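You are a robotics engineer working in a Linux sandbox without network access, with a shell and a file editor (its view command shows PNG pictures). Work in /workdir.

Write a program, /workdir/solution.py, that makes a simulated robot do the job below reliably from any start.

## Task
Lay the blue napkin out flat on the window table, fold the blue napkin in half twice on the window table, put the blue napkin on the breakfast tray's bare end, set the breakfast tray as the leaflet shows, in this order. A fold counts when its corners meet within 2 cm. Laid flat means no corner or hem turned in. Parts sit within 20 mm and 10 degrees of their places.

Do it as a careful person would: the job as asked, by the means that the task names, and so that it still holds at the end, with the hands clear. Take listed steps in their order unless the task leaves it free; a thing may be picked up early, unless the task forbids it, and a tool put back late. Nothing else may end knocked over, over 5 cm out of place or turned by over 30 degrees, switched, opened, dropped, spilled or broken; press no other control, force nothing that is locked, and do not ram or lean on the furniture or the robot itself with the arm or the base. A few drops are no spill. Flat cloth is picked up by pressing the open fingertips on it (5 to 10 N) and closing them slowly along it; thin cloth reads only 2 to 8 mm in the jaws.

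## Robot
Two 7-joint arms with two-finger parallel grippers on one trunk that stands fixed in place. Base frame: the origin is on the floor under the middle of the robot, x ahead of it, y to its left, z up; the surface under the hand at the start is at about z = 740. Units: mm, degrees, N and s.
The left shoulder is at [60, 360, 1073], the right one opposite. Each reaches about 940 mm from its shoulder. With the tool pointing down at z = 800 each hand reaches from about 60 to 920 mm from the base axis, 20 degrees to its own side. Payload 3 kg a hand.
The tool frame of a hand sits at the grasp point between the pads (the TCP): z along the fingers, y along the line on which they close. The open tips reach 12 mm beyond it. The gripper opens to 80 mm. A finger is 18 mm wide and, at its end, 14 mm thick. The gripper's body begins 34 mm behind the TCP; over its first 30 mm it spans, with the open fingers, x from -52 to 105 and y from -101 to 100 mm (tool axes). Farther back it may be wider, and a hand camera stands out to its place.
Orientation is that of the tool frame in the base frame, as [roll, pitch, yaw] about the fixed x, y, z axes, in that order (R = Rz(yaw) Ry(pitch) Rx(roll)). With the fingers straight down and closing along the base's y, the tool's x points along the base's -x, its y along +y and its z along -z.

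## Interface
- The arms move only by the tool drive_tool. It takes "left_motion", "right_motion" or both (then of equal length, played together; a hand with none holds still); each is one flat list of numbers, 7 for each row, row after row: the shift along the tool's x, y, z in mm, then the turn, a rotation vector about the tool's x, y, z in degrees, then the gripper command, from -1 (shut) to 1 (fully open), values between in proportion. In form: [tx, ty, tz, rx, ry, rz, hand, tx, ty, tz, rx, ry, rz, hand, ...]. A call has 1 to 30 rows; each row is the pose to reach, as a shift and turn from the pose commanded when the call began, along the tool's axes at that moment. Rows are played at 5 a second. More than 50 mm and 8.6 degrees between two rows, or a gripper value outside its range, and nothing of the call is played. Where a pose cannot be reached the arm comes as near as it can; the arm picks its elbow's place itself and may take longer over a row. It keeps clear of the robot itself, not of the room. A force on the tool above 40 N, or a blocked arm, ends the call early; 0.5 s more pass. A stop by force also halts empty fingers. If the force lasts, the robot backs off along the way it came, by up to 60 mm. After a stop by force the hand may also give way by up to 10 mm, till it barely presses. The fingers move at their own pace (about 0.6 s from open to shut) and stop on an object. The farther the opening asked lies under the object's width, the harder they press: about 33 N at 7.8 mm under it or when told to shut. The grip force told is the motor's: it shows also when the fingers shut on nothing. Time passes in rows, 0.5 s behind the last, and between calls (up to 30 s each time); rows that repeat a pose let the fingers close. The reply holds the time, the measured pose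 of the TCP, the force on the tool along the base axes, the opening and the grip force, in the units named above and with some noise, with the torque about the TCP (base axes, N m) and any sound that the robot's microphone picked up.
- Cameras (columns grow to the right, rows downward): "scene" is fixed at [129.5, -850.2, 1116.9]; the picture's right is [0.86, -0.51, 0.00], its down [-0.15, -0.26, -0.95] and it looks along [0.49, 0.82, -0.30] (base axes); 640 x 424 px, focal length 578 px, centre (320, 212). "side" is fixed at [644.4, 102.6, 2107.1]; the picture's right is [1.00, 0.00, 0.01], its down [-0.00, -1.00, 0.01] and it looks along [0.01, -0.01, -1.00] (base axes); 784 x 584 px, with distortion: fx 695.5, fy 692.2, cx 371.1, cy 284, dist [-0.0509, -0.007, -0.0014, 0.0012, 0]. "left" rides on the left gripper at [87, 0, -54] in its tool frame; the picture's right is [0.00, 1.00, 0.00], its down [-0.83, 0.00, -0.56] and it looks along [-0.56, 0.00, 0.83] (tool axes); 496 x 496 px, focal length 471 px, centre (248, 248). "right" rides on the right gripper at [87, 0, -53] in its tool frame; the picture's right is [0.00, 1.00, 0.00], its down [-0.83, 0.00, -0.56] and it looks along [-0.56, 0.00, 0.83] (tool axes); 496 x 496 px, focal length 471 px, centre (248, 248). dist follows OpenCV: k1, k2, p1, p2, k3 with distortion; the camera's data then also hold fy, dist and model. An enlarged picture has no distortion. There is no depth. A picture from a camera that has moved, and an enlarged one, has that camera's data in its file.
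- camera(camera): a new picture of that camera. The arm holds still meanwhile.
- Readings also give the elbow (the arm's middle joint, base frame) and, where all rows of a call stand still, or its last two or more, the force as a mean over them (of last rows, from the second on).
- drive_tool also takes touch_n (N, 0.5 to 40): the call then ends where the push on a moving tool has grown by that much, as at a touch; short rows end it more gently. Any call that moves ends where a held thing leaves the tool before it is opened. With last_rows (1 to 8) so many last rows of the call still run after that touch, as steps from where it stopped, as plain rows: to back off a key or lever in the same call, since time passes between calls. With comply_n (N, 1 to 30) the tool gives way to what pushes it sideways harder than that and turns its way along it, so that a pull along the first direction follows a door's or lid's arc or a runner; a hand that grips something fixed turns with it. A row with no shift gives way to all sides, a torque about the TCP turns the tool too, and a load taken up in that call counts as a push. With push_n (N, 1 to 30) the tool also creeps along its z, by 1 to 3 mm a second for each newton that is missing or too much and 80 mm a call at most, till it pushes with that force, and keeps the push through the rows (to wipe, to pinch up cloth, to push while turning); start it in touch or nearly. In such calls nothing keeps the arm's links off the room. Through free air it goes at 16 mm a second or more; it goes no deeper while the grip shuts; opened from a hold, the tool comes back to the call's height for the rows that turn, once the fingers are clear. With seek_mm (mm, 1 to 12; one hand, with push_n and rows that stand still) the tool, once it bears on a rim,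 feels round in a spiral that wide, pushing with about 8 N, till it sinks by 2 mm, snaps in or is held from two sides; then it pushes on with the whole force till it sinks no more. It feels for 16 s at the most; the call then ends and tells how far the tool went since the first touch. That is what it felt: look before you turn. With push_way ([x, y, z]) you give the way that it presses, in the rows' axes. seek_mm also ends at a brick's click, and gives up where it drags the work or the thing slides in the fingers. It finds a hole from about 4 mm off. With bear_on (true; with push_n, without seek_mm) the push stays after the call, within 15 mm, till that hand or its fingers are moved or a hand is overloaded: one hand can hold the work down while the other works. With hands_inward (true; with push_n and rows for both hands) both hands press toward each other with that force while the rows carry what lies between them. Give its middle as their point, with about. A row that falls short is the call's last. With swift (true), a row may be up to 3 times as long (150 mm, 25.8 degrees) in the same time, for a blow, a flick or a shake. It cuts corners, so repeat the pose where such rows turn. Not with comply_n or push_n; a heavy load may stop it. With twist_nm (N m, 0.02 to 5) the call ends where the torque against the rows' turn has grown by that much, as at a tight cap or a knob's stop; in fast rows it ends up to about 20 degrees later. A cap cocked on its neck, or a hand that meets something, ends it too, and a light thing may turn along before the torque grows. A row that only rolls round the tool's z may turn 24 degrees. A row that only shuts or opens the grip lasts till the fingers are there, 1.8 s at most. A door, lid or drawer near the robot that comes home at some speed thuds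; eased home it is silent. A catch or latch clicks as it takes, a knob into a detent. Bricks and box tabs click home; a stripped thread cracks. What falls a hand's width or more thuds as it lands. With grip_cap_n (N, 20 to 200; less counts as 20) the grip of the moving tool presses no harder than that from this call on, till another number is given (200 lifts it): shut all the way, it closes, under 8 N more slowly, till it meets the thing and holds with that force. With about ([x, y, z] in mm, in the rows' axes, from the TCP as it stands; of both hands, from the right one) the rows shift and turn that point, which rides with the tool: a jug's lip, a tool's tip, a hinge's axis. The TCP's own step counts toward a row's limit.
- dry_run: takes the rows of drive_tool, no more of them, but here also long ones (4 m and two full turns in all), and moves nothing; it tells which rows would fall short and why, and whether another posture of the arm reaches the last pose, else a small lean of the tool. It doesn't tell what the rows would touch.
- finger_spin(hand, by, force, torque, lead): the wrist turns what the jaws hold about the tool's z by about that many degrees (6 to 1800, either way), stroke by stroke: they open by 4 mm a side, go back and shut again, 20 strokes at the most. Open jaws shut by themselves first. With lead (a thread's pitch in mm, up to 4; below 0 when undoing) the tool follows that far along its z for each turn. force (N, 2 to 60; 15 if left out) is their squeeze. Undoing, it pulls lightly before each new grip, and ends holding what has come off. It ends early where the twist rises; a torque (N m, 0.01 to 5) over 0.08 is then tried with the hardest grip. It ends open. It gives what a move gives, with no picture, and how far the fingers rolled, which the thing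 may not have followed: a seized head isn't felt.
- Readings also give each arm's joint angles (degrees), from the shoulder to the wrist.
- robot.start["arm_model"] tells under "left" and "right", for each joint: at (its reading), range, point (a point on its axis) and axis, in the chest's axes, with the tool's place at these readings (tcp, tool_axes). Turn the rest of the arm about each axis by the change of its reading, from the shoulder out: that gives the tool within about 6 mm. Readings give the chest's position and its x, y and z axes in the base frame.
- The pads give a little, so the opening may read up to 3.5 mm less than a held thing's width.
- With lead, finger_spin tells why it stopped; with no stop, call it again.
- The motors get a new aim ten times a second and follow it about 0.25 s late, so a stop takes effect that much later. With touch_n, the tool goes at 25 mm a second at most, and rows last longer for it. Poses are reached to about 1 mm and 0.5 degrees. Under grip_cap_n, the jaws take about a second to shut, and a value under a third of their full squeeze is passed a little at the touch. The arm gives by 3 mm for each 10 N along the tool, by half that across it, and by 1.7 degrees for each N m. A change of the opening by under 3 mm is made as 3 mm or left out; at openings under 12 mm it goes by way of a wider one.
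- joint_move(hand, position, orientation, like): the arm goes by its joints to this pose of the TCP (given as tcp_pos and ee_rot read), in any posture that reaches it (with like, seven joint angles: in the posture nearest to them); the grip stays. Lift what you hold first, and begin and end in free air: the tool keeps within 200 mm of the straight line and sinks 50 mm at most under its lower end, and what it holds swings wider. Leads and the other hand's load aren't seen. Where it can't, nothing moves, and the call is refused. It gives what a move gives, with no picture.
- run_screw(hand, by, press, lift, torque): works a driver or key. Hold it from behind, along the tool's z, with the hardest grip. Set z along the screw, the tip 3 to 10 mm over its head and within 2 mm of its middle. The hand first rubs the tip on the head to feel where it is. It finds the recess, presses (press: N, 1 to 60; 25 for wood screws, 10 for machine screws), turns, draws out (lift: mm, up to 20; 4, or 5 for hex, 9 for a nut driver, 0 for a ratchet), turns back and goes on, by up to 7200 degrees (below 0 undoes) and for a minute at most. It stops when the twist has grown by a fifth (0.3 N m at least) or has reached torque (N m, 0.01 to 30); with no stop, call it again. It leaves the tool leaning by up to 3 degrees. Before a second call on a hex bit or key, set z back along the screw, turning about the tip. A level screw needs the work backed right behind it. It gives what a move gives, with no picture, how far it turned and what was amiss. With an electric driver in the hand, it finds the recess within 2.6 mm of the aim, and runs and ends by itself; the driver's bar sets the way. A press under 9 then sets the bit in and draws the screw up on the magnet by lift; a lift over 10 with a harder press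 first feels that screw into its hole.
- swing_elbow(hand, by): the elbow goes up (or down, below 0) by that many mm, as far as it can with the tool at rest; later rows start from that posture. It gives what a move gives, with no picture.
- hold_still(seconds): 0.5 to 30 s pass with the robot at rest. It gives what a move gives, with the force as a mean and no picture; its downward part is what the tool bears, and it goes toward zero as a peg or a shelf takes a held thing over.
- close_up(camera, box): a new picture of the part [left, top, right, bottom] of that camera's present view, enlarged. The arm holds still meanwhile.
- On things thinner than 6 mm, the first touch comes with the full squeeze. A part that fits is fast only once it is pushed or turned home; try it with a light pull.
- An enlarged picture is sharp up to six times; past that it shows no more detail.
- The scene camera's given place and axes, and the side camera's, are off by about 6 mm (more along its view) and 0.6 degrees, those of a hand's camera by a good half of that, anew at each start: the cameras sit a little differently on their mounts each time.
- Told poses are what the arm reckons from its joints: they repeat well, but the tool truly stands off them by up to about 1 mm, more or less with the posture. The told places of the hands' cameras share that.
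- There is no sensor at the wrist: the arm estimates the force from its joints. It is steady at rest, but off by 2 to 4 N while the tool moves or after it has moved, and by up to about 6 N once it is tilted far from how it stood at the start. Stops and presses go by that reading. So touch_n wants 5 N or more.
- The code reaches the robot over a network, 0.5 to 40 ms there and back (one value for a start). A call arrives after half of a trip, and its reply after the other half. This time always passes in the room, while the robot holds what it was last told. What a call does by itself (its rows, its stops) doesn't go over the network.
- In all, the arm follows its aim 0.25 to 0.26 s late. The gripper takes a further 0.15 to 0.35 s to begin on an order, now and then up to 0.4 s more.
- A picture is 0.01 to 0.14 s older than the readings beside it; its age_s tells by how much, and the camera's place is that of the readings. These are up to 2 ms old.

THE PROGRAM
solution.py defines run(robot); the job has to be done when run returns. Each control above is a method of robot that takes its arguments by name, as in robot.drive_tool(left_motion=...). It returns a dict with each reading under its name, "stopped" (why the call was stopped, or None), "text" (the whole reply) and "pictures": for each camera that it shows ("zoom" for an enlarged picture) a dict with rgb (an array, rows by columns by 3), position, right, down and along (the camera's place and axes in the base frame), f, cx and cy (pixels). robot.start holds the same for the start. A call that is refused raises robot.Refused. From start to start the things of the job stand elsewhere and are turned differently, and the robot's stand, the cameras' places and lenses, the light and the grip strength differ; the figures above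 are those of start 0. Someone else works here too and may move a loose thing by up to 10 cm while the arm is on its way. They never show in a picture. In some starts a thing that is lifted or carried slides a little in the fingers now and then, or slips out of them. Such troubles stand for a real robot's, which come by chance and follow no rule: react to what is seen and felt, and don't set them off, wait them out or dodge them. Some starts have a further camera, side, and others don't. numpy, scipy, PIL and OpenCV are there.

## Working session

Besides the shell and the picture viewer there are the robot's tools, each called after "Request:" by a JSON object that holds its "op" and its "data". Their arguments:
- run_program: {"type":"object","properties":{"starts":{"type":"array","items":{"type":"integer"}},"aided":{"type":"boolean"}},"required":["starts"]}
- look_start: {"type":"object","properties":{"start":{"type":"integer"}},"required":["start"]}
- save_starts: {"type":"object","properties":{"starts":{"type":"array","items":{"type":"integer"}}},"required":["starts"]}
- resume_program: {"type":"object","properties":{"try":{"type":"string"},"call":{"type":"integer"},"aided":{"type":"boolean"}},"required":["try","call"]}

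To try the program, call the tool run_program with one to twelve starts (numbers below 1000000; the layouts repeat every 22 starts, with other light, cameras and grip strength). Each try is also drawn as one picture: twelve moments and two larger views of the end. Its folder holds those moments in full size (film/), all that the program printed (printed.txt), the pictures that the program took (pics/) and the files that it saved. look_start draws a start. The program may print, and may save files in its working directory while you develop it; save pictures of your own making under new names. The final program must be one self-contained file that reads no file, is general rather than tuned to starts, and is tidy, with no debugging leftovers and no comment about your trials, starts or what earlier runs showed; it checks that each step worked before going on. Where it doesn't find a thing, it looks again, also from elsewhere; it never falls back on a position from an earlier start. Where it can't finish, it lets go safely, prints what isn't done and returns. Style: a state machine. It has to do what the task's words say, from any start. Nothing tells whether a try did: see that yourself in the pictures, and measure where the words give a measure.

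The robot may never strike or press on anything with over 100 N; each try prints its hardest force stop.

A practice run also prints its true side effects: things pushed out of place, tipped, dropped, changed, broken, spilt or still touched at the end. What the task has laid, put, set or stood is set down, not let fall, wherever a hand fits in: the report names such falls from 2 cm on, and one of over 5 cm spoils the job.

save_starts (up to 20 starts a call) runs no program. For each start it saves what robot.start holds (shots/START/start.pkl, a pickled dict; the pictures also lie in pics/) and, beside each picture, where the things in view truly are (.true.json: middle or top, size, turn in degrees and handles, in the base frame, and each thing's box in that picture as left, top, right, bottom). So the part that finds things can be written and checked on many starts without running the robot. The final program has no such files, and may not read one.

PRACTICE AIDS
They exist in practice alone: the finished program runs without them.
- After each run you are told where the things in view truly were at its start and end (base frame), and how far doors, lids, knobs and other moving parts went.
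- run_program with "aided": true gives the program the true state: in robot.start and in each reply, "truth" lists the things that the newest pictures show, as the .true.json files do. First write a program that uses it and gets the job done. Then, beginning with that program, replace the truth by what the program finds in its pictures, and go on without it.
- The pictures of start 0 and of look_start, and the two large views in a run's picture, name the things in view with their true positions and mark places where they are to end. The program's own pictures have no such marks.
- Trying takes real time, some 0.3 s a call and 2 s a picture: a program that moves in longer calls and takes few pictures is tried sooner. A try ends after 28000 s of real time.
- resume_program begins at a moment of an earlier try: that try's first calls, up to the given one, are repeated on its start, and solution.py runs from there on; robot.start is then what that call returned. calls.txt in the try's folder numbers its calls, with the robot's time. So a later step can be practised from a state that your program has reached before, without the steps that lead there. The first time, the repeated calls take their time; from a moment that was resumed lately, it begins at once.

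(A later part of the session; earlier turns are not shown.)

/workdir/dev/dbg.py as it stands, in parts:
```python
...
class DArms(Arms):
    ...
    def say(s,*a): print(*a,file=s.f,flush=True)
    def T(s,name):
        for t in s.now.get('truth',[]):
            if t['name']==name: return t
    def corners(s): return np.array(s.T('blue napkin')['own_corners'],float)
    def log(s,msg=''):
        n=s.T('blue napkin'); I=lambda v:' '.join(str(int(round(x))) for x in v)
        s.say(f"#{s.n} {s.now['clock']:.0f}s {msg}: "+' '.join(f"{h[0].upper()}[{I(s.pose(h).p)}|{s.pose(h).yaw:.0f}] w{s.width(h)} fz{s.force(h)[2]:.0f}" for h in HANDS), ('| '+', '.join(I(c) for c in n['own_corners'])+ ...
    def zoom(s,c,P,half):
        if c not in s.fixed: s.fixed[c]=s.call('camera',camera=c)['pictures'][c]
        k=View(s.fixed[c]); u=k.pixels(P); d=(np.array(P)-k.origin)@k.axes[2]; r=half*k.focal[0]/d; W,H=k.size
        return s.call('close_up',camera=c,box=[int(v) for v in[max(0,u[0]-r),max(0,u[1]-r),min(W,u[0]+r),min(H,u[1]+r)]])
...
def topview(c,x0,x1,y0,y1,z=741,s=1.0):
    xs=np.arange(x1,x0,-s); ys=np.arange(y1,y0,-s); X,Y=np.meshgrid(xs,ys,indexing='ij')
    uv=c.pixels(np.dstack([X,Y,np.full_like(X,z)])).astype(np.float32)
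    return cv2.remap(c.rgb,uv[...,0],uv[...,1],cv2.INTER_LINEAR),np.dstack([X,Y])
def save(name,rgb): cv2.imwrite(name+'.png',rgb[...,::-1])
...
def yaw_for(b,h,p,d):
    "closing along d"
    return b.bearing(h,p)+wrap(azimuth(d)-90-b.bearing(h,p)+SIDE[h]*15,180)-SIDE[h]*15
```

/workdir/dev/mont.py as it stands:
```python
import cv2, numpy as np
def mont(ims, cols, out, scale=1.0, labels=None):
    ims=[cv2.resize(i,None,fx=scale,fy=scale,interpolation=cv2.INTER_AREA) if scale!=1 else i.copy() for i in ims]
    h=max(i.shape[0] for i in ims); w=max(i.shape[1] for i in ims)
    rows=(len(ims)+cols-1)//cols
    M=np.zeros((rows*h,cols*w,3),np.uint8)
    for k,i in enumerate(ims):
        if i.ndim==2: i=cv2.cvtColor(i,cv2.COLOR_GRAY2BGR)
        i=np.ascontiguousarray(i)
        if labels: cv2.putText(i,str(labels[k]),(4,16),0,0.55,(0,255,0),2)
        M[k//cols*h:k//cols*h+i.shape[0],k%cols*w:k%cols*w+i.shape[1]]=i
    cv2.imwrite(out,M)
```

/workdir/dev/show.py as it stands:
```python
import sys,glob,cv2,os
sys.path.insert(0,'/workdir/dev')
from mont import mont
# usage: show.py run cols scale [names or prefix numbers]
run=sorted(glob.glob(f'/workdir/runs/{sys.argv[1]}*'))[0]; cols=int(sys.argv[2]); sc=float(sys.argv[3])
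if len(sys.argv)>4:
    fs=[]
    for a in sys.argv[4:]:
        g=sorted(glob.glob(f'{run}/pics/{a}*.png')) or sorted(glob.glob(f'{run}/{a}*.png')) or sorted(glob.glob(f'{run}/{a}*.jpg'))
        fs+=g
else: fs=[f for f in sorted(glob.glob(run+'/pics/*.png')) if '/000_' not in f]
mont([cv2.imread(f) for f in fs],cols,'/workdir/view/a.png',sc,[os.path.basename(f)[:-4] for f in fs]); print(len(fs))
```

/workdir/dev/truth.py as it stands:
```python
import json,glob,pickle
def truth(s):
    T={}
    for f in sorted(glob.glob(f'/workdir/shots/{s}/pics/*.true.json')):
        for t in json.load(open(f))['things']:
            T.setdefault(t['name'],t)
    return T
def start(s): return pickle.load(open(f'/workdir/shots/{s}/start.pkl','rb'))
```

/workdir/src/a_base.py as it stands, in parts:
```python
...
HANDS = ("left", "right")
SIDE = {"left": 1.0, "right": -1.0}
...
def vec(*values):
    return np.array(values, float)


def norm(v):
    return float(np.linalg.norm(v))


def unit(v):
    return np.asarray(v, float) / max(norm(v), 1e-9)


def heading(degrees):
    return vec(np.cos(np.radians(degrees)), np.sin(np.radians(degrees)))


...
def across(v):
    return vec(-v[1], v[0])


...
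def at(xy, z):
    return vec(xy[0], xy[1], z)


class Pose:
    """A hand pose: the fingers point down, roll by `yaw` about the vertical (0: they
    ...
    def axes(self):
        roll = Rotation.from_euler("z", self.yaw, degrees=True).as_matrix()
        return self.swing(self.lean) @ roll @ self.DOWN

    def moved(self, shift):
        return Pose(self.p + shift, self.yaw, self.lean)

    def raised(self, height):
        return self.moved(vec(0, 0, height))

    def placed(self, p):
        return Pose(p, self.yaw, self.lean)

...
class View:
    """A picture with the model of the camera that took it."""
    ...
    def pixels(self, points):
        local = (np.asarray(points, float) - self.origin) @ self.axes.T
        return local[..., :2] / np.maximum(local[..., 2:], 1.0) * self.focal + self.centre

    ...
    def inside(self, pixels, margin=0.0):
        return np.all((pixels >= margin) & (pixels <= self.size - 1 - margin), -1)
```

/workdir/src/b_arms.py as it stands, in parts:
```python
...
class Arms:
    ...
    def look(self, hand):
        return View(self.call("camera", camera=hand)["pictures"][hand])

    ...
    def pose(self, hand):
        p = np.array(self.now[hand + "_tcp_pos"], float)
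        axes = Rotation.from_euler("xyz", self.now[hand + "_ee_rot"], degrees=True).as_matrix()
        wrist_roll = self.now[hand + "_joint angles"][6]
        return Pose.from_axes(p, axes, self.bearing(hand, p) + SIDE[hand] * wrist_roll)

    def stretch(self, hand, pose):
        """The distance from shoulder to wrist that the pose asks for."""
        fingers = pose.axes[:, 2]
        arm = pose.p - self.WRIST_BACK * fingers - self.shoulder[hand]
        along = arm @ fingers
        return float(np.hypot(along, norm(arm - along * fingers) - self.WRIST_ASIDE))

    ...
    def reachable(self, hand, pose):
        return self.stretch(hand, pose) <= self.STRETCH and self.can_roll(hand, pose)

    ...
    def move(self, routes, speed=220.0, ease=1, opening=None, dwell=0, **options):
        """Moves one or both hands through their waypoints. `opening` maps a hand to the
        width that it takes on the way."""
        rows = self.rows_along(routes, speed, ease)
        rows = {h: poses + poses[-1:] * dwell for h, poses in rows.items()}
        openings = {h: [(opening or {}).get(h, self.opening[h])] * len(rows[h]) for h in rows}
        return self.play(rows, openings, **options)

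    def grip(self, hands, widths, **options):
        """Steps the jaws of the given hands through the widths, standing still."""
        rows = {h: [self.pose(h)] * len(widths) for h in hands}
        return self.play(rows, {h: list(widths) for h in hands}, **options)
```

```bash
cd /workdir; for d in runs/006*; do echo $d; cat $d/log.txt; done
```

```text
runs/006_start1
#4 7s pinched: L[670 117 756|32] w1.5 fz7 R[450 -300 1050|55] w80.2 fz1 | 709 93 741, 784 140 747, 658 7 750, 603 -2 750 open 0.2
#5 10s hang: L[651 -11 1192|0] w1.5 fz0 R[450 -300 1050|55] w80.2 fz2 | 617 -13 1101, 616 -52 862, 693 -21 799, 643 -26 962 open 0.12
len 396.0
#7 14s laid: L[650 284 909|-0] w1.5 fz2 R[450 -300 1050|55] w80.2 fz2 | 601 251 828, 612 67 741, 691 -46 741, 656 125 758 open 0.23
#12 20s pinched: L[650 284 908|-0] w1.5 fz1 R[700 -31 754|-28] w0.0 fz8 | 601 251 827, 612 66 740, 689 -48 741, 656 124 759 open 0.23
#16 30s hang: L[451 401 1050|-55] w23.6 fz2 R[650 150 1191|-0] w0.0 fz2 | 602 233 741, 612 66 741, 689 -50 741, 656 124 757 open 0.24
len 454.0
#18 35s laid: L[451 401 1050|-55] w23.6 fz0 R[651 -188 931|0] w0.0 fz3 | 602 233 741, 612 66 741, 689 -50 741, 656 124 757 open 0.24
P [627.83302368 158.1557959 ] [0.98807312 0.15398542]
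#23 48s pinched: L[628 158 756|-81] w0.0 fz7 R[651 -188 931|-0] w0.0 fz2 | 588 229 741, 607 66 740, 685 -47 742, 649 121 753 open 0.24
#24 52s two: L[570 219 1026|-0] w0.0 fz0 R[570 -100 1030|0] w0.0 fz1 | 589 232 741, 607 65 740, 685 -47 741, 651 119 754 open 0.25
#26 55s laid3: L[770 221 870|0] w0.0 fz1 R[770 -100 871|-0] w0.0 fz3 | 589 232 741, 607 65 740, 685 -47 741, 651 119 754 open 0.25
#30 59s rel: L[771 201 930|-0] w23.9 fz0 R[770 -80 860|-0] w0.0 fz3 | 589 232 741, 607 65 740, 685 -47 741, 651 119 754 open 0.25
#34 65s pinched: L[600 219 755|40] w0.0 fz7 R[770 -80 860|-0] w0.0 fz1 | 558 233 744, 607 65 740, 685 -47 741, 652 119 754 open 0.26
#35 68s adjacent: L[702 185 1076|0] w0.0 fz-1 R[700 -66 1081|0] w0.0 fz1 | 552 235 741, 607 65 740, 685 -47 741, 652 119 754 open 0.27
runs/006_start2
#4 11s pinched: L[710 15 756|21] w8.0 fz6 R[450 -400 1051|55] w80.1 fz3 | 726 -27 740, 820 15 745, 679 -100 743, 623 -92 745 open 0.21
  STOP stopped in row 4 (left hand): the held thing left the tool; the commanded pose is now the measured one
#5 13s hang: L[709 12 871|21] w0.0 fz0 R[450 -400 1051|55] w80.1 fz3 | 727 -26 741, 820 15 744, 679 -101 743, 623 -92 745 open 0.21
len 454.0
#7 19s laid: L[650 228 930|-0] w0.0 fz-1 R[450 -400 1051|55] w80.1 fz0 | 727 -26 741, 820 15 744, 679 -101 743, 623 -92 745 open 0.21
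P [664.0480654  -23.92575234] [0.93200467 0.36244626]
#12 29s pinched: L[650 228 931|-0] w0.0 fz1 R[665 -24 755|111] w2.1 fz7 | 727 -24 740, 822 14 744, 678 -100 741, 620 -86 741 open 0.21
#13 35s two: L[570 120 1030|0] w0.0 fz1 R[570 -201 1026|-0] w2.4 fz0 | 581 -180 741, 673 -182 741, 494 -111 881, 577 -191 961 open 0.17
#15 38s laid3: L[770 120 870|0] w0.0 fz2 R[771 -200 870|-0] w2.4 fz3 | 594 -179 741, 683 -167 741, 638 -123 750, 788 -196 803 open 0.21
#19 42s rel: L[770 100 860|0] w0.0 fz2 R[770 -181 930|-0] w24.1 fz0 | 594 -179 741, 683 -167 741, 638 -122 752, 794 -194 741 open 0.24
#23 50s pinched: L[770 100 860|0] w0.0 fz1 R[608 -173 756|110] w1.8 fz6 | 594 -179 740, 682 -167 741, 628 -124 750, 790 -196 741 open 0.23
#24 56s adjacent: L[700 86 1080|0] w0.0 fz1 R[700 -165 1078|0] w1.8 fz0 | 690 -72 741, 639 -153 840, 729 -162 1019, 766 -160 797 open 0.15
runs/006_start4
#4 8s pinched: L[813 231 755|-22] w1.4 fz8 R[450 -200 1050|55] w79.9 fz1 | 776 176 741, 806 234 741, 734 66 741, 690 76 746 open 0.21
#5 12s hang: L[650 90 1192|0] w1.4 fz-0 R[450 -200 1050|55] w79.9 fz2 | 630 109 869, 652 83 1172, 656 80 891, 739 74 742 open 0.15
len 453.0
#7 16s laid: L[650 429 930|-0] w1.4 fz3 R[450 -200 1050|55] w79.9 fz0 | 669 266 741, 647 417 909, 643 286 742, 725 43 741 open 0.42
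P [683.865596   115.82829675] [0.776114   0.63059263]
#12 25s pinched: L[650 428 930|-0] w1.4 fz0 R[685 116 753|129] w0.0 fz7 | 669 267 741, 647 416 909, 642 286 742, 731 50 741 open 0.41
#13 31s two: L[570 320 1031|0] w1.4 fz-1 R[570 2 1027|0] w0.0 fz0 | 636 313 741, 567 320 1007, 591 325 741, 780 155 741 open 0.28
#15 34s laid3: L[770 320 870|-0] w1.4 fz2 R[770 -1 870|0] w0.0 fz1 | 636 309 741, 772 320 846, 592 323 742, 781 156 741 open 0.33
#19 38s rel: L[770 300 860|-0] w1.4 fz1 R[770 20 930|0] w23.9 fz-0 | 636 309 741, 772 300 837, 593 323 742, 781 156 741 open 0.32
  NOTE ['right hand out of reach, approached as far as the arm can: row 4 (row 4: the arm would meet the other arm; short by 28.0 mm and 1.0 degrees)']
runs/006_start6
#4 10s pinched: L[626 78 756|-128] w1.6 fz6 R[450 -300 1050|55] w80.0 fz1 | 673 65 740, 715 149 746, 643 3 755, 592 -50 749 open 0.2
#5 16s hang: L[652 -10 1193|-0] w1.6 fz-0 R[450 -299 1050|55] w80.0 fz0 | 676 -44 1116, 697 -51 889, 635 5 814, 725 31 974 open 0.08
len 381.0
#7 19s laid: L[647 269 900|1] w1.6 fz1 R[450 -299 1050|55] w80.0 fz1 | 654 215 829, 689 39 742, 621 -29 744, 704 193 741 open 0.28
#12 26s pinched: L[647 269 900|1] w1.6 fz0 R[614 -13 754|24] w0.0 fz7 | 651 210 831, 691 35 742, 620 -32 741, 704 193 741 open 0.27
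#16 36s hang: L[452 402 1050|-55] w24.6 fz1 R[650 150 1190|-0] w0.0 fz-2 | 660 191 744, 690 36 742, 620 -36 744, 705 185 741 open 0.29
len 454.0
#18 41s laid: L[452 402 1050|-55] w24.6 fz-0 R[651 -187 930|0] w0.0 fz-1 | 660 191 744, 690 36 742, 620 -36 744, 705 185 741 open 0.29
P [581. 168.] [ 0. -0.]
#23 50s pinched: L[582 168 754|-90] w1.4 fz9 R[651 -186 930|0] w0.0 fz-2 | 659 191 743, 688 36 742, 616 -33 744, 702 179 741 open 0.28
#24 55s two: L[571 218 1027|-0] w1.4 fz1 R[570 -100 1030|0] w0.0 fz-0 | 509 173 823, 601 282 777, 624 200 835, 591 226 838 open 0.13
#26 58s laid3: L[769 221 870|0] w1.4 fz1 R[770 -100 870|-0] w0.0 fz-1 | 659 134 742, 580 217 745, 714 234 741, 669 248 753 open 0.17
#30 62s rel: L[770 201 930|0] w24.4 fz-0 R[770 -80 860|-0] w0.0 fz-0 | 659 134 741, 580 215 746, 714 234 741, 671 247 757 open 0.22
#34 74s pinched: L[596 216 755|-86] w7.1 fz7 R[770 -80 860|-0] w0.0 fz-1 | 659 133 741, 592 213 740, 714 234 741, 672 249 758 open 0.22
  STOP stopped in row 3 (left hand): the held thing left the tool; the commanded pose is now the measured one
#35 75s adjacent: L[596 216 826|-86] w0.0 fz-1 R[770 -80 934|-0] w0.0 fz0 | 659 133 741, 583 212 741, 714 234 741, 672 249 758 open 0.22
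```

```bash
cd /workdir; cat > solution.py <<'E'
exec(open('/workdir/dev/dbg.py').read())
def run(robot):
    b=DArms(robot); h='right'
    b.log('start')
    for (w,inset,rows,force) in [(24,16,3,7),(24,30,3,7),(24,16,6,7),(16,14,3,7),(36,22,5,7),(24,8,3,9)]:
        cs=b.corners(); T=cs[3]; d=unit(cs[1][:2]-T[:2]); p=T[:2]+d*inset
        P=Pose(at(p,755),yaw_for(b,h,p,d))
        b.say('--- w,inset,rows,force',w,inset,rows,force)
        b.move({h:[P.raised(40),P]},opening={h:w}); b.log('down')
        b.grip([h],[w]*5,push_n=force); b.log('pressed')
        b.grip([h],list(np.linspace(w,0,rows+1)[1:]),push_n=force); b.log('shut')
        b.move({h:[P.raised(40)]}); b.log('lifted'); b.look(h)
        b.move({h:[P.raised(6)]}); b.grip([h],[24,24]); b.move({h:[P.raised(60)]}); b.log('released')
E
```

```text
(no output)
```

Request:
{"op": "resume_program", "data": {"try": "006_start4", "call": 7, "aided": true}}

```text
start 4: the program ran to its end; ended at 79 s after 48 calls; force stops 0; side effects: napkin is still touched; picture: runs/007_start4/film.png
truly, at the start (base frame, mm): blue napkin middle [776.0, 142.0, 758.0], its own corners [[773.0, 172.0, 741.0], [819.0, 248.0, 751.0], [734.0, 66.0, 741.0], [690.0, 76.0, 746.0]], 20% lying open; window table top [925.0, 150.0, 740.0], turned -90.0 degrees; breakfast tray's bare end top [673.0, 475.0, 747.0], turned -90.0 degrees; coffee bowl middle [778.0, -135.0, 782.0], turned -87.0 degrees; egg cup middle [732.0, -297.0, 761.0], turned 7.0 degrees; butter pot middle [588.0, -52.0, 760.0], turned -170.0 degrees; boiled egg middle [734.0, -233.0, 780.0], turned -87.0 degrees; butter pot lid middle [677.0, -149.0, 767.0], turned 56.0 degrees; crockery board middle [725.0, -173.0, 751.0],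 turned -87.0 degrees; breakfast tray middle [745.0, 475.0, 750.0], turned -90.0 degrees
truly, at the end (base frame, mm): blue napkin middle [700.0, 260.0, 778.0], its own corners [[668.0, 266.0, 741.0], [647.0, 416.0, 908.0], [640.0, 286.0, 743.0], [757.0, 46.0, 741.0]], 43% lying open; window table top [925.0, 150.0, 740.0], turned -90.0 degrees; breakfast tray's bare end top [673.0, 475.0, 747.0], turned -90.0 degrees; coffee bowl middle [778.0, -135.0, 782.0], turned -87.0 degrees; egg cup middle [732.0, -297.0, 761.0], turned 7.0 degrees; butter pot middle [588.0, -52.0, 760.0], turned -170.0 degrees; boiled egg middle [734.0, -233.0, 780.0], turned -87.0 degrees; butter pot lid middle [677.0, -149.0, 767.0], turned 56.0 degrees; breakfast tray middle [745.0, 475.0, 750.0], turned -90.0 degrees; crockery board middle [725.0, -173.0, 751.0], turned -87.0 degrees; breakfast leaflet middle [1058.0, 199.0, 873.0], turned -89.0 degrees; apricot jam jar middle [1148.0, -145.0, 782.0], turned -106.0 degrees
```

```bash
cd /workdir; for d in runs/007*; do echo $d; cat $d/log.txt | sed 's/L\[[^R]*R\[/R[/' | awk -F'|' '{split($3,a,","); print $1 "|" $2 "|" a[4]}'; done; python3 dev/show.py 007 6 0.6
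```

```text
runs/007_start4
#0 16s start: R[450 -200 1050|55] w79.9 fz0 | 725 43 741 open 0.42
--- w,inset,rows,force 24 16 3 7||
#1 19s down: R[723 58 757|12] w24.2 fz1 | 726 44 742 open 0.42
#2 21s pressed: R[724 58 753|12] w24.1 fz7 | 726 45 740 open 0.42
#3 23s shut: R[724 59 753|12] w1.5 fz7 | 726 55 740 open 0.42
#4 24s lifted: R[720 58 791|12] w1.5 fz0 | 730 51 769 open 0.41
#8 27s released: R[722 58 815|12] w23.5 fz1 | 733 44 741 open 0.42
--- w,inset,rows,force 24 30 3 7||
#9 29s down: R[727 74 756|13] w23.5 fz1 | 732 42 741 open 0.42
#10 30s pressed: R[727 74 754|13] w23.5 fz7 | 733 42 740 open 0.42
#11 32s shut: R[727 74 754|13] w0.0 fz7 | 729 53 740 open 0.42
#12 33s lifted: R[726 73 791|13] w0.0 fz1 | 732 50 741 open 0.42
#16 37s released: R[727 73 815|13] w23.9 fz0 | 732 50 741 open 0.42
--- w,inset,rows,force 24 16 6 7||
#17 38s down: R[728 66 756|13] w23.9 fz1 | 732 50 741 open 0.42
#18 40s pressed: R[729 66 753|13] w23.9 fz6 | 732 50 740 open 0.42
#19 46s shut: R[729 67 753|13] w2.0 fz7 | 732 61 740 open 0.42
#20 47s lifted: R[727 64 791|13] w2.0 fz1 | 729 60 772 open 0.42
#24 51s released: R[728 65 815|13] w23.9 fz0 | 738 50 741 open 0.43
--- w,inset,rows,force 16 14 3 7||
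#25 52s down: R[734 64 755|14] w16.0 fz1 | 738 50 741 open 0.43
#26 53s pressed: R[735 64 753|14] w16.0 fz7 | 739 50 740 open 0.42
#27 56s shut: R[735 64 754|14] w2.0 fz7 | 738 60 740 open 0.42
#28 56s lifted: R[734 64 790|14] w2.0 fz-0 | 736 60 771 open 0.42
#32 60s released: R[736 64 815|14] w23.9 fz-0 | 743 48 741 open 0.43
--- w,inset,rows,force 36 22 5 7||
#33 61s down: R[737 69 755|15] w35.8 fz1 | 743 48 741 open 0.43
#34 63s pressed: R[738 69 754|15] w35.8 fz7 | 745 49 740 open 0.43
#35 66s shut: R[738 70 754|15] w2.1 fz7 | 740 70 740 open 0.41
#36 66s lifted: R[736 68 789|15] w2.1 fz-0 | 738 66 771 open 0.41
#40 70s released: R[737 69 815|15] w24.1 fz0 | 750 48 741 open 0.43
--- w,inset,rows,force 24 8 3 9||
#41 71s down: R[748 56 755|15] w24.1 fz0 | 751 46 741 open 0.43
#42 73s pressed: R[749 57 753|15] w23.9 fz9 | 754 47 740 open 0.43
#43 75s shut: R[750 57 753|15] w1.8 fz9 | 753 57 740 open 0.42
#44 76s lifted: R[747 55 789|16] w1.8 fz0 | 749 54 773 open 0.43
#48 79s released: R[748 56 815|16] w23.8 fz1 | 757 46 741 open 0.43
6
```

View /workdir/view/a.png

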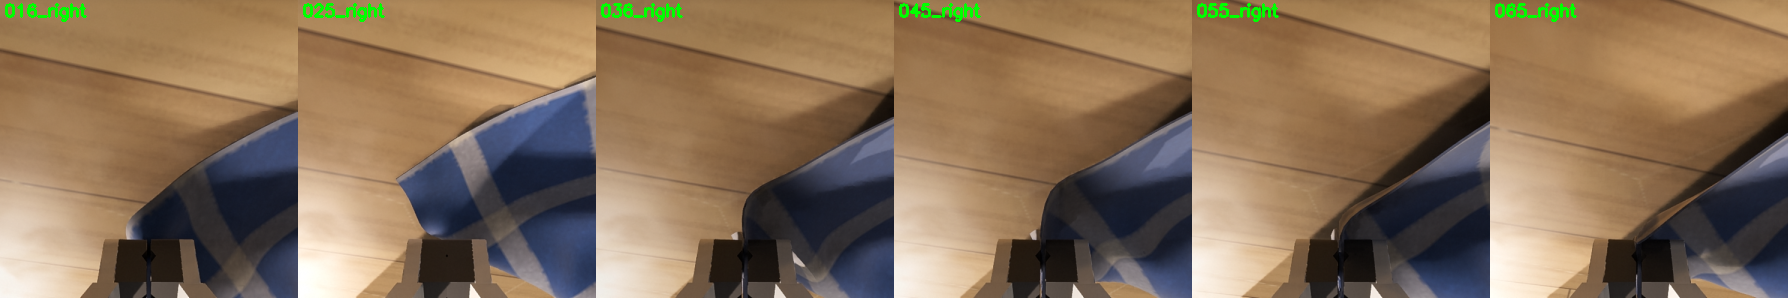

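```bash
cd /workdir; cat > dev/pk.py <<'E'
import sys,glob,pickle,cv2,os
sys.path.insert(0,'/workdir/dev')
from mont import mont
def load(f): return pickle.load(open(f,'rb'))
if __name__=='__main__':
    cols=int(sys.argv[1]); sc=float(sys.argv[2]); fs=[]
    for a in sys.argv[3:]:
        r,p=a.split('/'); fs+=sorted(glob.glob(f'/workdir/runs/{r}/{p}'+('' if '.' in p else '*.pkl')))
    ims=[load(f)['pic']['rgb'][...,::-1] if f.endswith('pkl') else cv2.imread(f) for f in fs]
    H=int(496*sc); ims=[cv2.resize(i,(int(i.shape[1]*H/i.shape[0]),H),interpolation=cv2.INTER_AREA) for i in ims]
    ims=[i[:,max(0,(i.shape[1]-int(H*1.15))//2):][:,:int(H*1.15)] for i in ims] if len(set(i.shape[1] for i in ims))>1 else ims
    mont(ims,cols,'/workdir/view/a.png',1,[f.split('/')[-2].split('start')[1]+':'+os.path.basename(f)[:-4] for f in fs]); print(len(fs))
E
python3 dev/pk.py 5 0.6 '006_start1/p002' '006_start1/p006' '006_start1/p008' '006_start1/p010' '006_start6/p002' '006_start6/p006' '006_start6/p008' '006_start6/p010' '006_start4/p006' '006_start4/p010'
```

```text
10
```

View /workdir/view/a.png

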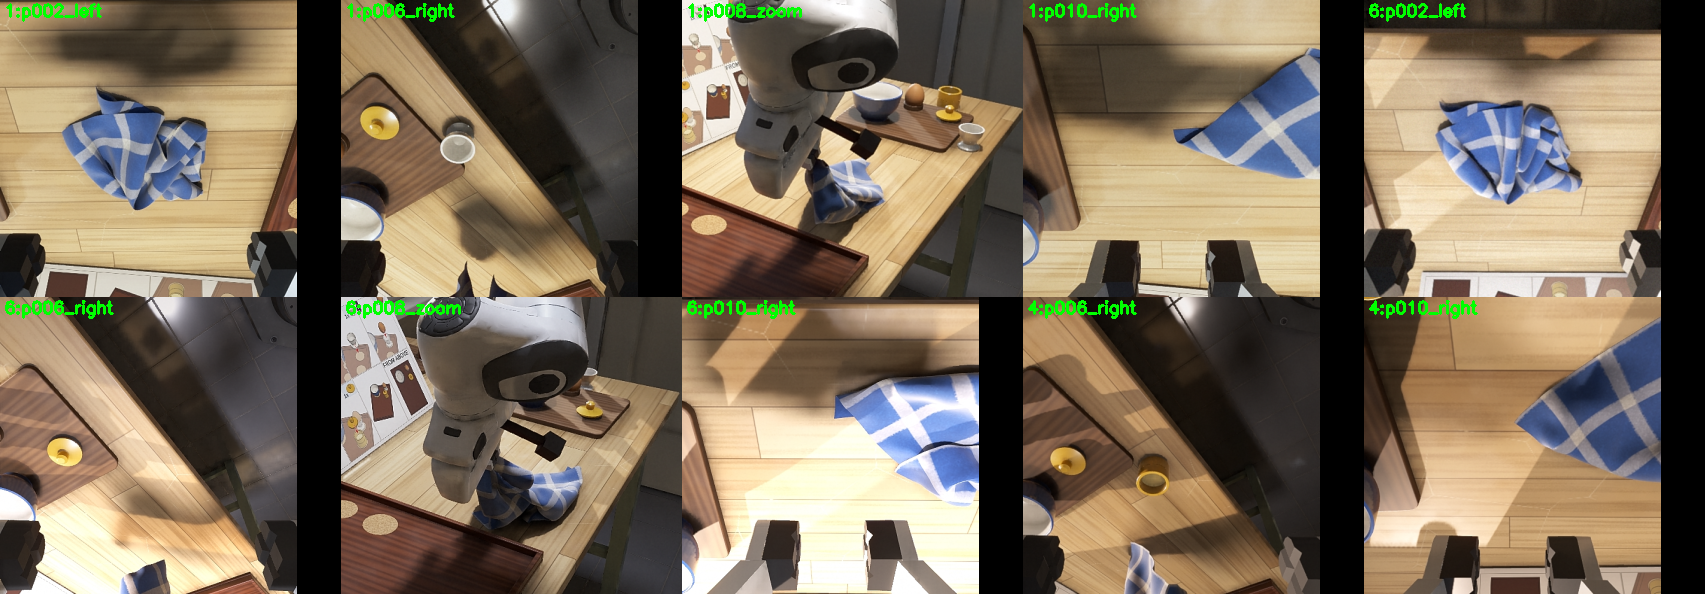

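```bash
cd /workdir; cat > /tmp/t.py <<'E'
import sys; sys.path.insert(0,'/workdir/dev')
from truth import *; from mont import mont
exec(open('/workdir/dev/dbg.py').read())
ims=[];rows=[]
for s in range(40):
    d=start(s); T=truth(s); v=View(d['pictures']['left']); c=T['blue napkin']['centre']
    im,XY=topview(v,470,900,c[1]-160,c[1]+160)
    f=cv2.GaussianBlur(im,(0,0),1).astype(np.float32); sb=(f[...,2]-f[...,0])/(f.sum(2)+30); ok=im.sum(2)>0
    r=np.linalg.norm(XY-c[:2],axis=2)
    P=lambda m,q:np.percentile(sb[m&ok],q).round(2).tolist() if (m&ok).sum()>50 else None
    rows.append((s,P(r<45,[5,25,50,90]),P((r>140)&(XY[...,0]>540),[50,99.5]),P(XY[...,0]<505,[50,99.5])))
    if s in(3,4,6,10,12,13,18,21): ims+=[np.vstack([im[...,::-1],cv2.cvtColor(np.clip(128+sb*800,0,255).astype('uint8'),cv2.COLOR_GRAY2BGR)])]
for r in rows[::2]: print(r)
mont(ims,8,'/workdir/view/a.png',0.65)
E
python3 /tmp/t.py
```

```text
(0, [0.02, 0.04, 0.16, 0.25], [-0.12, -0.04], None)
(2, [0.02, 0.04, 0.1, 0.26], [-0.11, -0.05], [-0.13, -0.1])
(4, [-0.02, 0.01, 0.11, 0.22], [-0.16, -0.04], [-0.13, -0.1])
(6, [0.03, 0.07, 0.19, 0.27], [-0.09, -0.06], None)
(8, [0.0, 0.03, 0.16, 0.25], [-0.13, -0.06], None)
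(10, [0.01, 0.03, 0.16, 0.25], [-0.13, -0.07], None)
(12, [0.02, 0.06, 0.15, 0.24], [-0.09, -0.02], None)
(14, [-0.01, 0.02, 0.1, 0.23], [-0.14, -0.11], [-0.15, -0.1])
(16, [-0.07, -0.04, 0.06, 0.16], [-0.19, -0.14], [-0.19, -0.13])
(18, [-0.0, 0.04, 0.16, 0.22], [-0.14, -0.1], None)
(20, [-0.01, 0.04, 0.17, 0.22], [-0.16, -0.08], None)
(22, [0.03, 0.05, 0.13, 0.25], [-0.1, -0.03], [-0.12, -0.08])
(24, [-0.01, 0.02, 0.1, 0.23], [-0.11, -0.08], None)
(26, [-0.01, 0.02, 0.13, 0.24], [-0.14, -0.12], [-0.14, -0.08])
(28, [0.01, 0.06, 0.17, 0.24], [-0.14, -0.08], [-0.13, -0.06])
(30, [-0.0, 0.04, 0.15, 0.25], [-0.14, -0.06], None)
(32, [0.02, 0.04, 0.15, 0.26], [-0.11, 0.03], [-0.1, -0.07])
(34, [-0.01, 0.03, 0.12, 0.23], [-0.13, -0.1], None)
(36, [0.0, 0.03, 0.1, 0.23], [-0.15, -0.05], [-0.14, -0.08])
(38, [-0.01, 0.02, 0.11, 0.23], [-0.13, -0.11], None)
```

View /workdir/view/a.png

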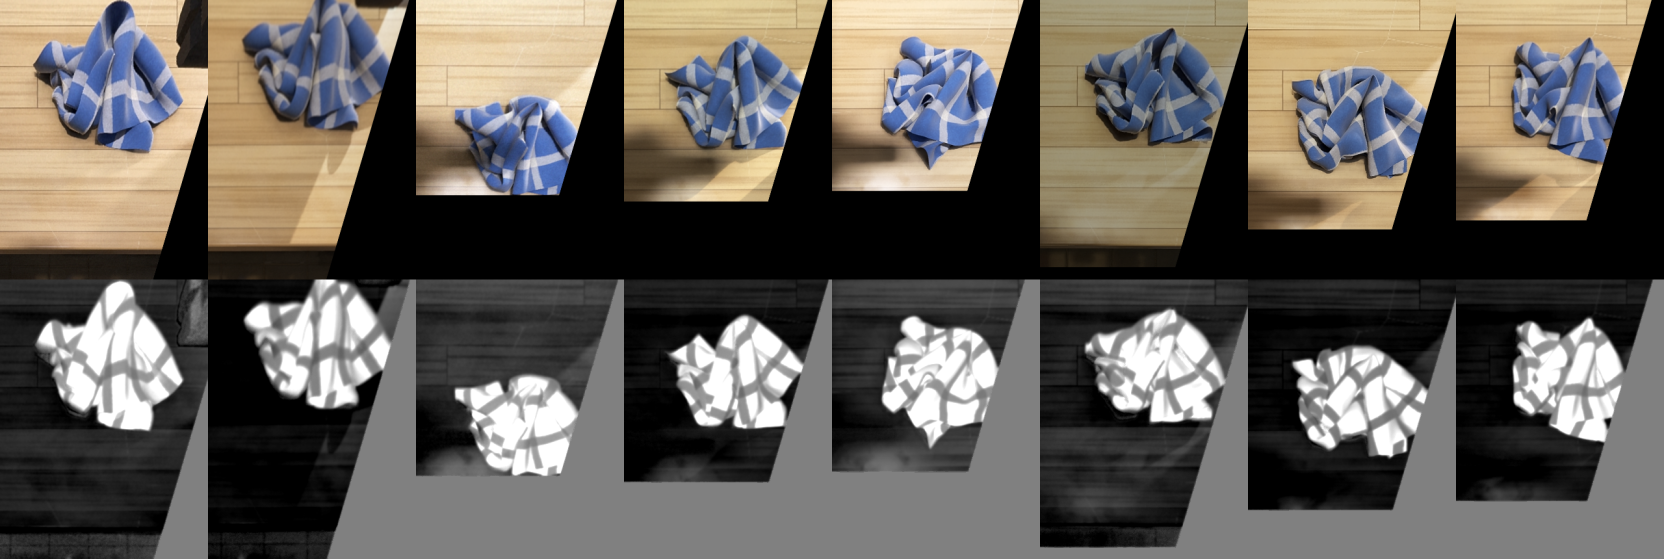

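```bash
cd /workdir; cat > src/c_cloth.py <<'E'


# ---------------------------------------------------------------- seeing the napkin

def blueness(rgb):
    smooth = cv2.GaussianBlur(rgb.astype(np.float32), (0, 0), 0.8)
    return (smooth[..., 2] - smooth[..., 0]) / (smooth.sum(2) + 30)


def blue_level(values):
    """The blueness halfway between the cloth's blue squares and their surroundings."""
    blue, rest = values[values > 0.08], values[values < 0.0]
    if len(blue) < 150 or len(rest) < 150:
        return 0.06
    return float(np.clip((np.percentile(blue, 70) + np.median(rest)) / 2, 0.01, 0.09))


def disc(radius):
    return cv2.getStructuringElement(cv2.MORPH_ELLIPSE, (2 * radius + 1, 2 * radius + 1))


def ring(xy, radius, z, count=24):
    angles = np.linspace(0, 2 * np.pi, count, endpoint=False)
    return np.c_[xy[0] + radius * np.cos(angles), xy[1] + radius * np.sin(angles), np.full(count, z)]


def unobstructed(view, opening, bodies=()):
    """The pixels that neither the hand's own fingers nor the given bodies (point clouds) cover."""
    free = np.ones(view.rgb.shape[:2], np.uint8)
    height, width = free.shape
    gap = max(0.0, opening / 2 - 5) * width / 112
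    free[int(0.745 * height):, :int(width / 2 - gap)] = 0
    free[int(0.745 * height):, int(width / 2 + gap):] = 0
    for body in bodies:
        if ((body - view.origin) @ view.axes[2]).min() > 30:
            cv2.fillConvexPoly(free, cv2.convexHull(view.pixels(body).astype(np.int32)), 0)
    return free


class TopView:
    """A picture redrawn as seen from above on a level surface; rows run along x, columns along y."""

    def __init__(self, view, low, high, z, free=None, cell=1.0):
        self.low, self.cell = np.array(low, float), cell
        self.xy = np.stack(np.meshgrid(np.arange(low[0], high[0], cell), np.arange(low[1], high[1], cell),
                                       indexing="ij"), -1)
        points = np.concatenate([self.xy, np.full_like(self.xy[..., :1], z)], -1)
        self.pixels = view.pixels(points).astype(np.float32)
        self.seen = view.inside(self.pixels, 1)
        if free is not None:
            self.seen &= self.sample(free, cv2.INTER_NEAREST) > 0

    def sample(self, image, method=cv2.INTER_LINEAR):
        return cv2.remap(image, self.pixels, None, method)

    def value(self, grid, xy, order=0):
        index = (np.asarray(xy, float) - self.low) / self.cell
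        return ndimage.map_coordinates(grid.astype(np.float32), np.moveaxis(np.atleast_2d(index), -1, 0), order=order)


class Outline(TopView):
    """The napkin's outline on a level surface."""

    def __init__(self, view, low, high, z, free):
        super().__init__(view, low, high, z, free)
        self.blueness = self.sample(blueness(view.rgb))
        self.level = blue_level(self.blueness[self.seen])
        self.blue = cv2.morphologyEx(((self.blueness > self.level) & self.seen).astype(np.uint8),
                                     cv2.MORPH_OPEN, disc(1))
        joined = cv2.morphologyEx(np.pad(self.blue, 20), cv2.MORPH_CLOSE, disc(15))[20:-20, 20:-20]
        labels, count = ndimage.label(joined)
        sizes = np.bincount(labels.ravel(), minlength=2)[1:]
        self.mask = ndimage.binary_fill_holes(labels == 1 + np.argmax(sizes))
        self.area = float(self.mask.sum())
        self.points = self.xy[self.mask]
        self.rim = self.xy[self.mask & ~ndimage.binary_erosion(self.mask)]
        self.sure = cv2.erode(np.pad(self.seen.astype(np.uint8), 1), disc(5))[1:-1, 1:-1]

    def is_sure(self, xy):
        """Whether the surroundings of these points are in the picture."""
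        return self.value(self.sure, xy) > 0

    def wedge(self, tip, radius=24.0):
        """The outline's angle at a point of its rim, and the direction into the cloth."""
        offsets = self.points - tip
        near = offsets[np.hypot(*offsets.T) < radius]
        return 360 * len(near) / (np.pi * radius ** 2), unit(near.mean(0)) if len(near) else vec(1, 0)

    def farthest(self, direction):
        return self.points[np.argmax(self.points @ direction)]

    def spikes(self, radius=22, widest=135.0):
        """The outline's tips as (point, angle, inward direction), sharpest first."""
        kernel = disc(radius).astype(np.float32)
        share = cv2.filter2D(self.mask.astype(np.float32), -1, kernel / kernel.sum(), borderType=cv2.BORDER_CONSTANT)
        rim = self.rim[self.is_sure(self.rim)]
        angles = 360 * self.value(share, rim)
        found = []
        for i in np.argsort(angles):
            if angles[i] > widest:
                break
            if all(norm(rim[i] - tip) > 35 for tip, _, _ in found):
                found.append((rim[i], float(angles[i]), self.wedge(rim[i])[1]))
        return found
E
cat > solution.py <<'E'
exec(open('/workdir/dev/dbg.py').read()); exec(open('/workdir/src/c_cloth.py').read())
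class Lost(Exception): pass
class J:
    def __init__(s,robot):
        s.a=b=DArms(robot); s.y0=b.T('window table')['top'][1]; s.z=740.; s.edge=525.
        s.bowl=vec(*b.T('coffee bowl')['centre']); s.var=int(abs(robot.start['left_tcp_pos'][0])*10)%2; b.say('variant',s.var,'y0',s.y0)
    def outline(s,h,z=741):
        b=s.a; v=b.look(h); free=unobstructed(v,b.width(h),[np.r_[ring(s.bowl,48,752),ring(s.bowl,62,816)]])
        o=Outline(v,(s.edge-3,s.y0-260),(990,s.y0+330),z,free)
        im=o.sample(v.rgb); im[~o.seen]//=3; im[o.mask&~ndimage.binary_erosion(o.mask)]=(255,0,0); save(f'o{b.n:03d}',im)
        return o
    def park(s,h): return Pose([450,s.y0+SIDE[h]*380,1050],-SIDE[h]*55)
    def pinch(s,T,w=24,z0=800):
        b=s.a; hs=list(T)
        for attempt in range(2):
            b.move({h:[p.placed(at(p.p,z0)),p.placed(at(p.p,s.z+15))] for h,p in T.items()},opening={h:w for h in hs})
            b.grip(hs,[w]*5,push_n=7)
            if min(b.force(h)[2] for h in hs)<5: b.grip(hs,[w]*3,push_n=7)
            b.grip(hs,[w*.66,w*.33,0],push_n=7); b.log('pinched')
            b.move({h:[b.pose(h).raised(35)] for h in hs},speed=120)
            if min(b.width(h) for h in hs)>0.6: return True
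            b.log('PINCH FAILED'); return False
    def held(s,*hs):
        if min(s.a.width(h) for h in hs)<0.6: raise Lost('slipped')
    def letgo(s):
        b=s.a; b.log('letgo')
        for h in HANDS:
            if b.width(h)>0.6 and b.opening[h]==0:
                b.move({h:[Pose([660,s.y0+SIDE[h]*110,b.pose(h).p[2]]),Pose([660,s.y0+SIDE[h]*130,830])]}); b.grip([h],[30,30])
            b.move({h:[b.pose(h).raised(70),s.park(h)]},opening={h:80})
    def anchor(s):
        b=s.a; y0=s.y0
        watch=Pose([450,y0-380,1080],57,heading(57)*31)
        b.move({'left':[Pose([590,y0+40,1030],-10)],'right':[watch]},opening={'left':80,'right':80})
        o=s.outline('left',744)
        cands=[]
        for tip,ang,d in o.spikes():
            p=tip+d*16; P=Pose(at(p,755),yaw_for(b,'left',p,d))
            if b.reachable('left',P): cands.append((abs(ang-75),ang,tip,P))
        cands.sort(key=lambda c:c[0]); b.say('spikes',[(int(c[1]),c[2].tolist()) for c in cands])
        P=cands[min(s.fails,len(cands)-1)][3]
        for rnd in range(3):
            if not s.pinch({'left':P},w=30,z0=850 if rnd==0 else 820): raise Lost('anchor pinch')
            ty=y0-85
            b.move({'left':[b.pose('left').raised(100),Pose([640,ty,1215],0,(20,-20))],'right':[watch,watch]},ease=2,dwell=3); b.log('hang'); s.held('left')
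            v=b.look('right'); top=b.pose('left').p; side=across(unit((top-v.origin)[:2]))
            zs=np.arange(top[2]-120,735,-2.); us=np.arange(-130,130,2.)
            pts=np.dstack([top[0]+side[0]*us[None]+0*zs[:,None],top[1]+side[1]*us[None]+0*zs[:,None],zs[:,None]+0*us[None]])
            m=cv2.remap(blueness(v.rgb),v.pixels(pts).astype(np.float32),None,cv2.INTER_LINEAR)>0.03
            m=cv2.morphologyEx(cv2.morphologyEx(m.astype(np.uint8),cv2.MORPH_OPEN,disc(1)),cv2.MORPH_CLOSE,disc(7)); lab,n=ndimage.label(m); m=lab==1+np.argmax(np.bincount(lab.ravel(),minlength=2)[1:])
            L=top[2]-zs[np.nonzero(m.any(1))[0].max()] if m.any() else 430; b.say('len seen',L,'true',top[2]-b.corners()[:,2].min())
            L=np.clip(L+10,250,455); drop=min(0.62*L+20,L-110)
            b.move({'left':[Pose([640,ty-15,740+L+15],0,(20,-20)),Pose([640,ty-15+1.3*drop,740+L+15-drop],0,(0,-30))]},speed=150); b.log('laid'); s.held('left')
            b.move({'right':[Pose([560,y0-140,960],35)]})
            o=s.outline('right'); hand=b.pose('left').p; tip=o.farthest(unit(vec(0,-1))); ang,d=o.wedge(tip)
            span=norm(hand-at(tip,741)); b.say('tip',tip,'angle',int(ang),'span',int(span))
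            true_off=min(norm(c-hand) for c in b.corners()); b.say('anchor is off corner by',int(true_off))
            if true_off<50: return o,tip,d
            b.move({'left':[Pose([640,min(hand[1],y0+190),820])],'right':[watch]}); b.grip(['left'],[30,30]); b.move({'left':[b.pose('left').raised(60)]})
            p=tip+d*15; P=Pose(at(p,755),yaw_for(b,'left',p,d))
        raise Lost('no anchor')
    def neighbour(s,o,tip,d):
        b=s.a; y0=s.y0; axis=unit(b.pose('left').p[:2]-tip)
        r=np.hypot(*(o.rim-tip).T); Q=o.rim[(r>78)&(r<82)&o.is_sure(o.rim)]; lat=(Q-tip)@across(axis)
        Q=Q[np.argmax(np.abs(lat)+8*(lat>0))]; _,n=o.wedge(Q,18)
        if s.var==0: p=Q+n*18; P=Pose(at(p,755),yaw_for(b,'right',p,n)); w=32
        else: p=Q+n*8; P=Pose(at(p,755),yaw_for(b,'right',p,across(n))); w=32
        b.say('P',p,lat.min(),lat.max(),b.stretch('right',P))
        if not s.pinch({'right':P},w=w): raise Lost('hem pinch')
        D=325; ym=y0+25
        b.move({k:[b.pose(k).raised(100),Pose([570,ym+SIDE[k]*D/2,1040])] for k in HANDS},ease=2,dwell=3); b.log('two'); s.held(*HANDS)
        b.move({k:[Pose([560,ym+SIDE[k]*D/2,1015]),Pose([770,ym+SIDE[k]*D/2,860],0,(15,0))] for k in HANDS},speed=150); b.log('laid3'); s.held(*HANDS)
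        b.move({'right':[Pose([770,ym-D/2+20,815],0,(15,0))]}); b.grip(['right'],[30,30])
        b.move({'right':[b.pose('right').raised(70),Pose([540,ym-50,950],15)]},opening={'right':80}); b.log('rel')
        o=s.outline('right'); tip=o.farthest(vec(-1,0)); ang,d=o.wedge(tip); b.say('X',tip,int(ang)); p=tip+d*15
        if not s.pinch({'right':Pose(at(p,755),yaw_for(b,'right',p,d))}): raise Lost('X pinch')
        s.xyaw=b.pose('right').yaw
    def spread(s):
        b=s.a; ym=s.y0+20; D=250
        b.move({k:[b.pose(k).raised(100),Pose([740,ym+SIDE[k]*D/2,1090],0,(25,0))] for k in HANDS},ease=2,dwell=2); b.log('adjacent'); s.held(*HANDS)
        b.zoom('scene',[740,ym,920],260)
        for D in (265,280):
            b.move({k:[Pose([740,ym+SIDE[k]*D/2,1090],0,(25,0))] for k in HANDS},dwell=2,ease=0); b.log(f'D{D} fy {b.force("left")[1]} {b.force("right")[1]}')
        s.held(*HANDS); D=270
        b.move({k:[Pose([850,ym+SIDE[k]*D/2,1065],0,(40,0)),Pose([850,ym+SIDE[k]*D/2,1035],0,(40,0)),Pose([600,ym+SIDE[k]*D/2,790],0,(15,0)),Pose([550,ym+SIDE[k]*D/2,760],0,(10,0))] for k in HANDS},speed=130); b.log('flat?'); s.held(*HANDS)
        b.grip(HANDS,[24,24]); b.move({k:[b.pose(k).moved(vec(-20,0,40))] for k in HANDS})
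        b.move({'left':[Pose([560,ym+10,1080],0)],'right':[s.park('right')]},opening={'left':80,'right':80}); b.log('RESULT'); s.outline('left')
def run(robot):
    j=J(robot); j.fails=0
    for k in range(2):
        try:
            j.neighbour(*j.anchor()); j.spread(); break
        except Lost as e:
            j.a.say('LOST',e); j.fails+=1; j.letgo()
E
```

```text
(no output)
```

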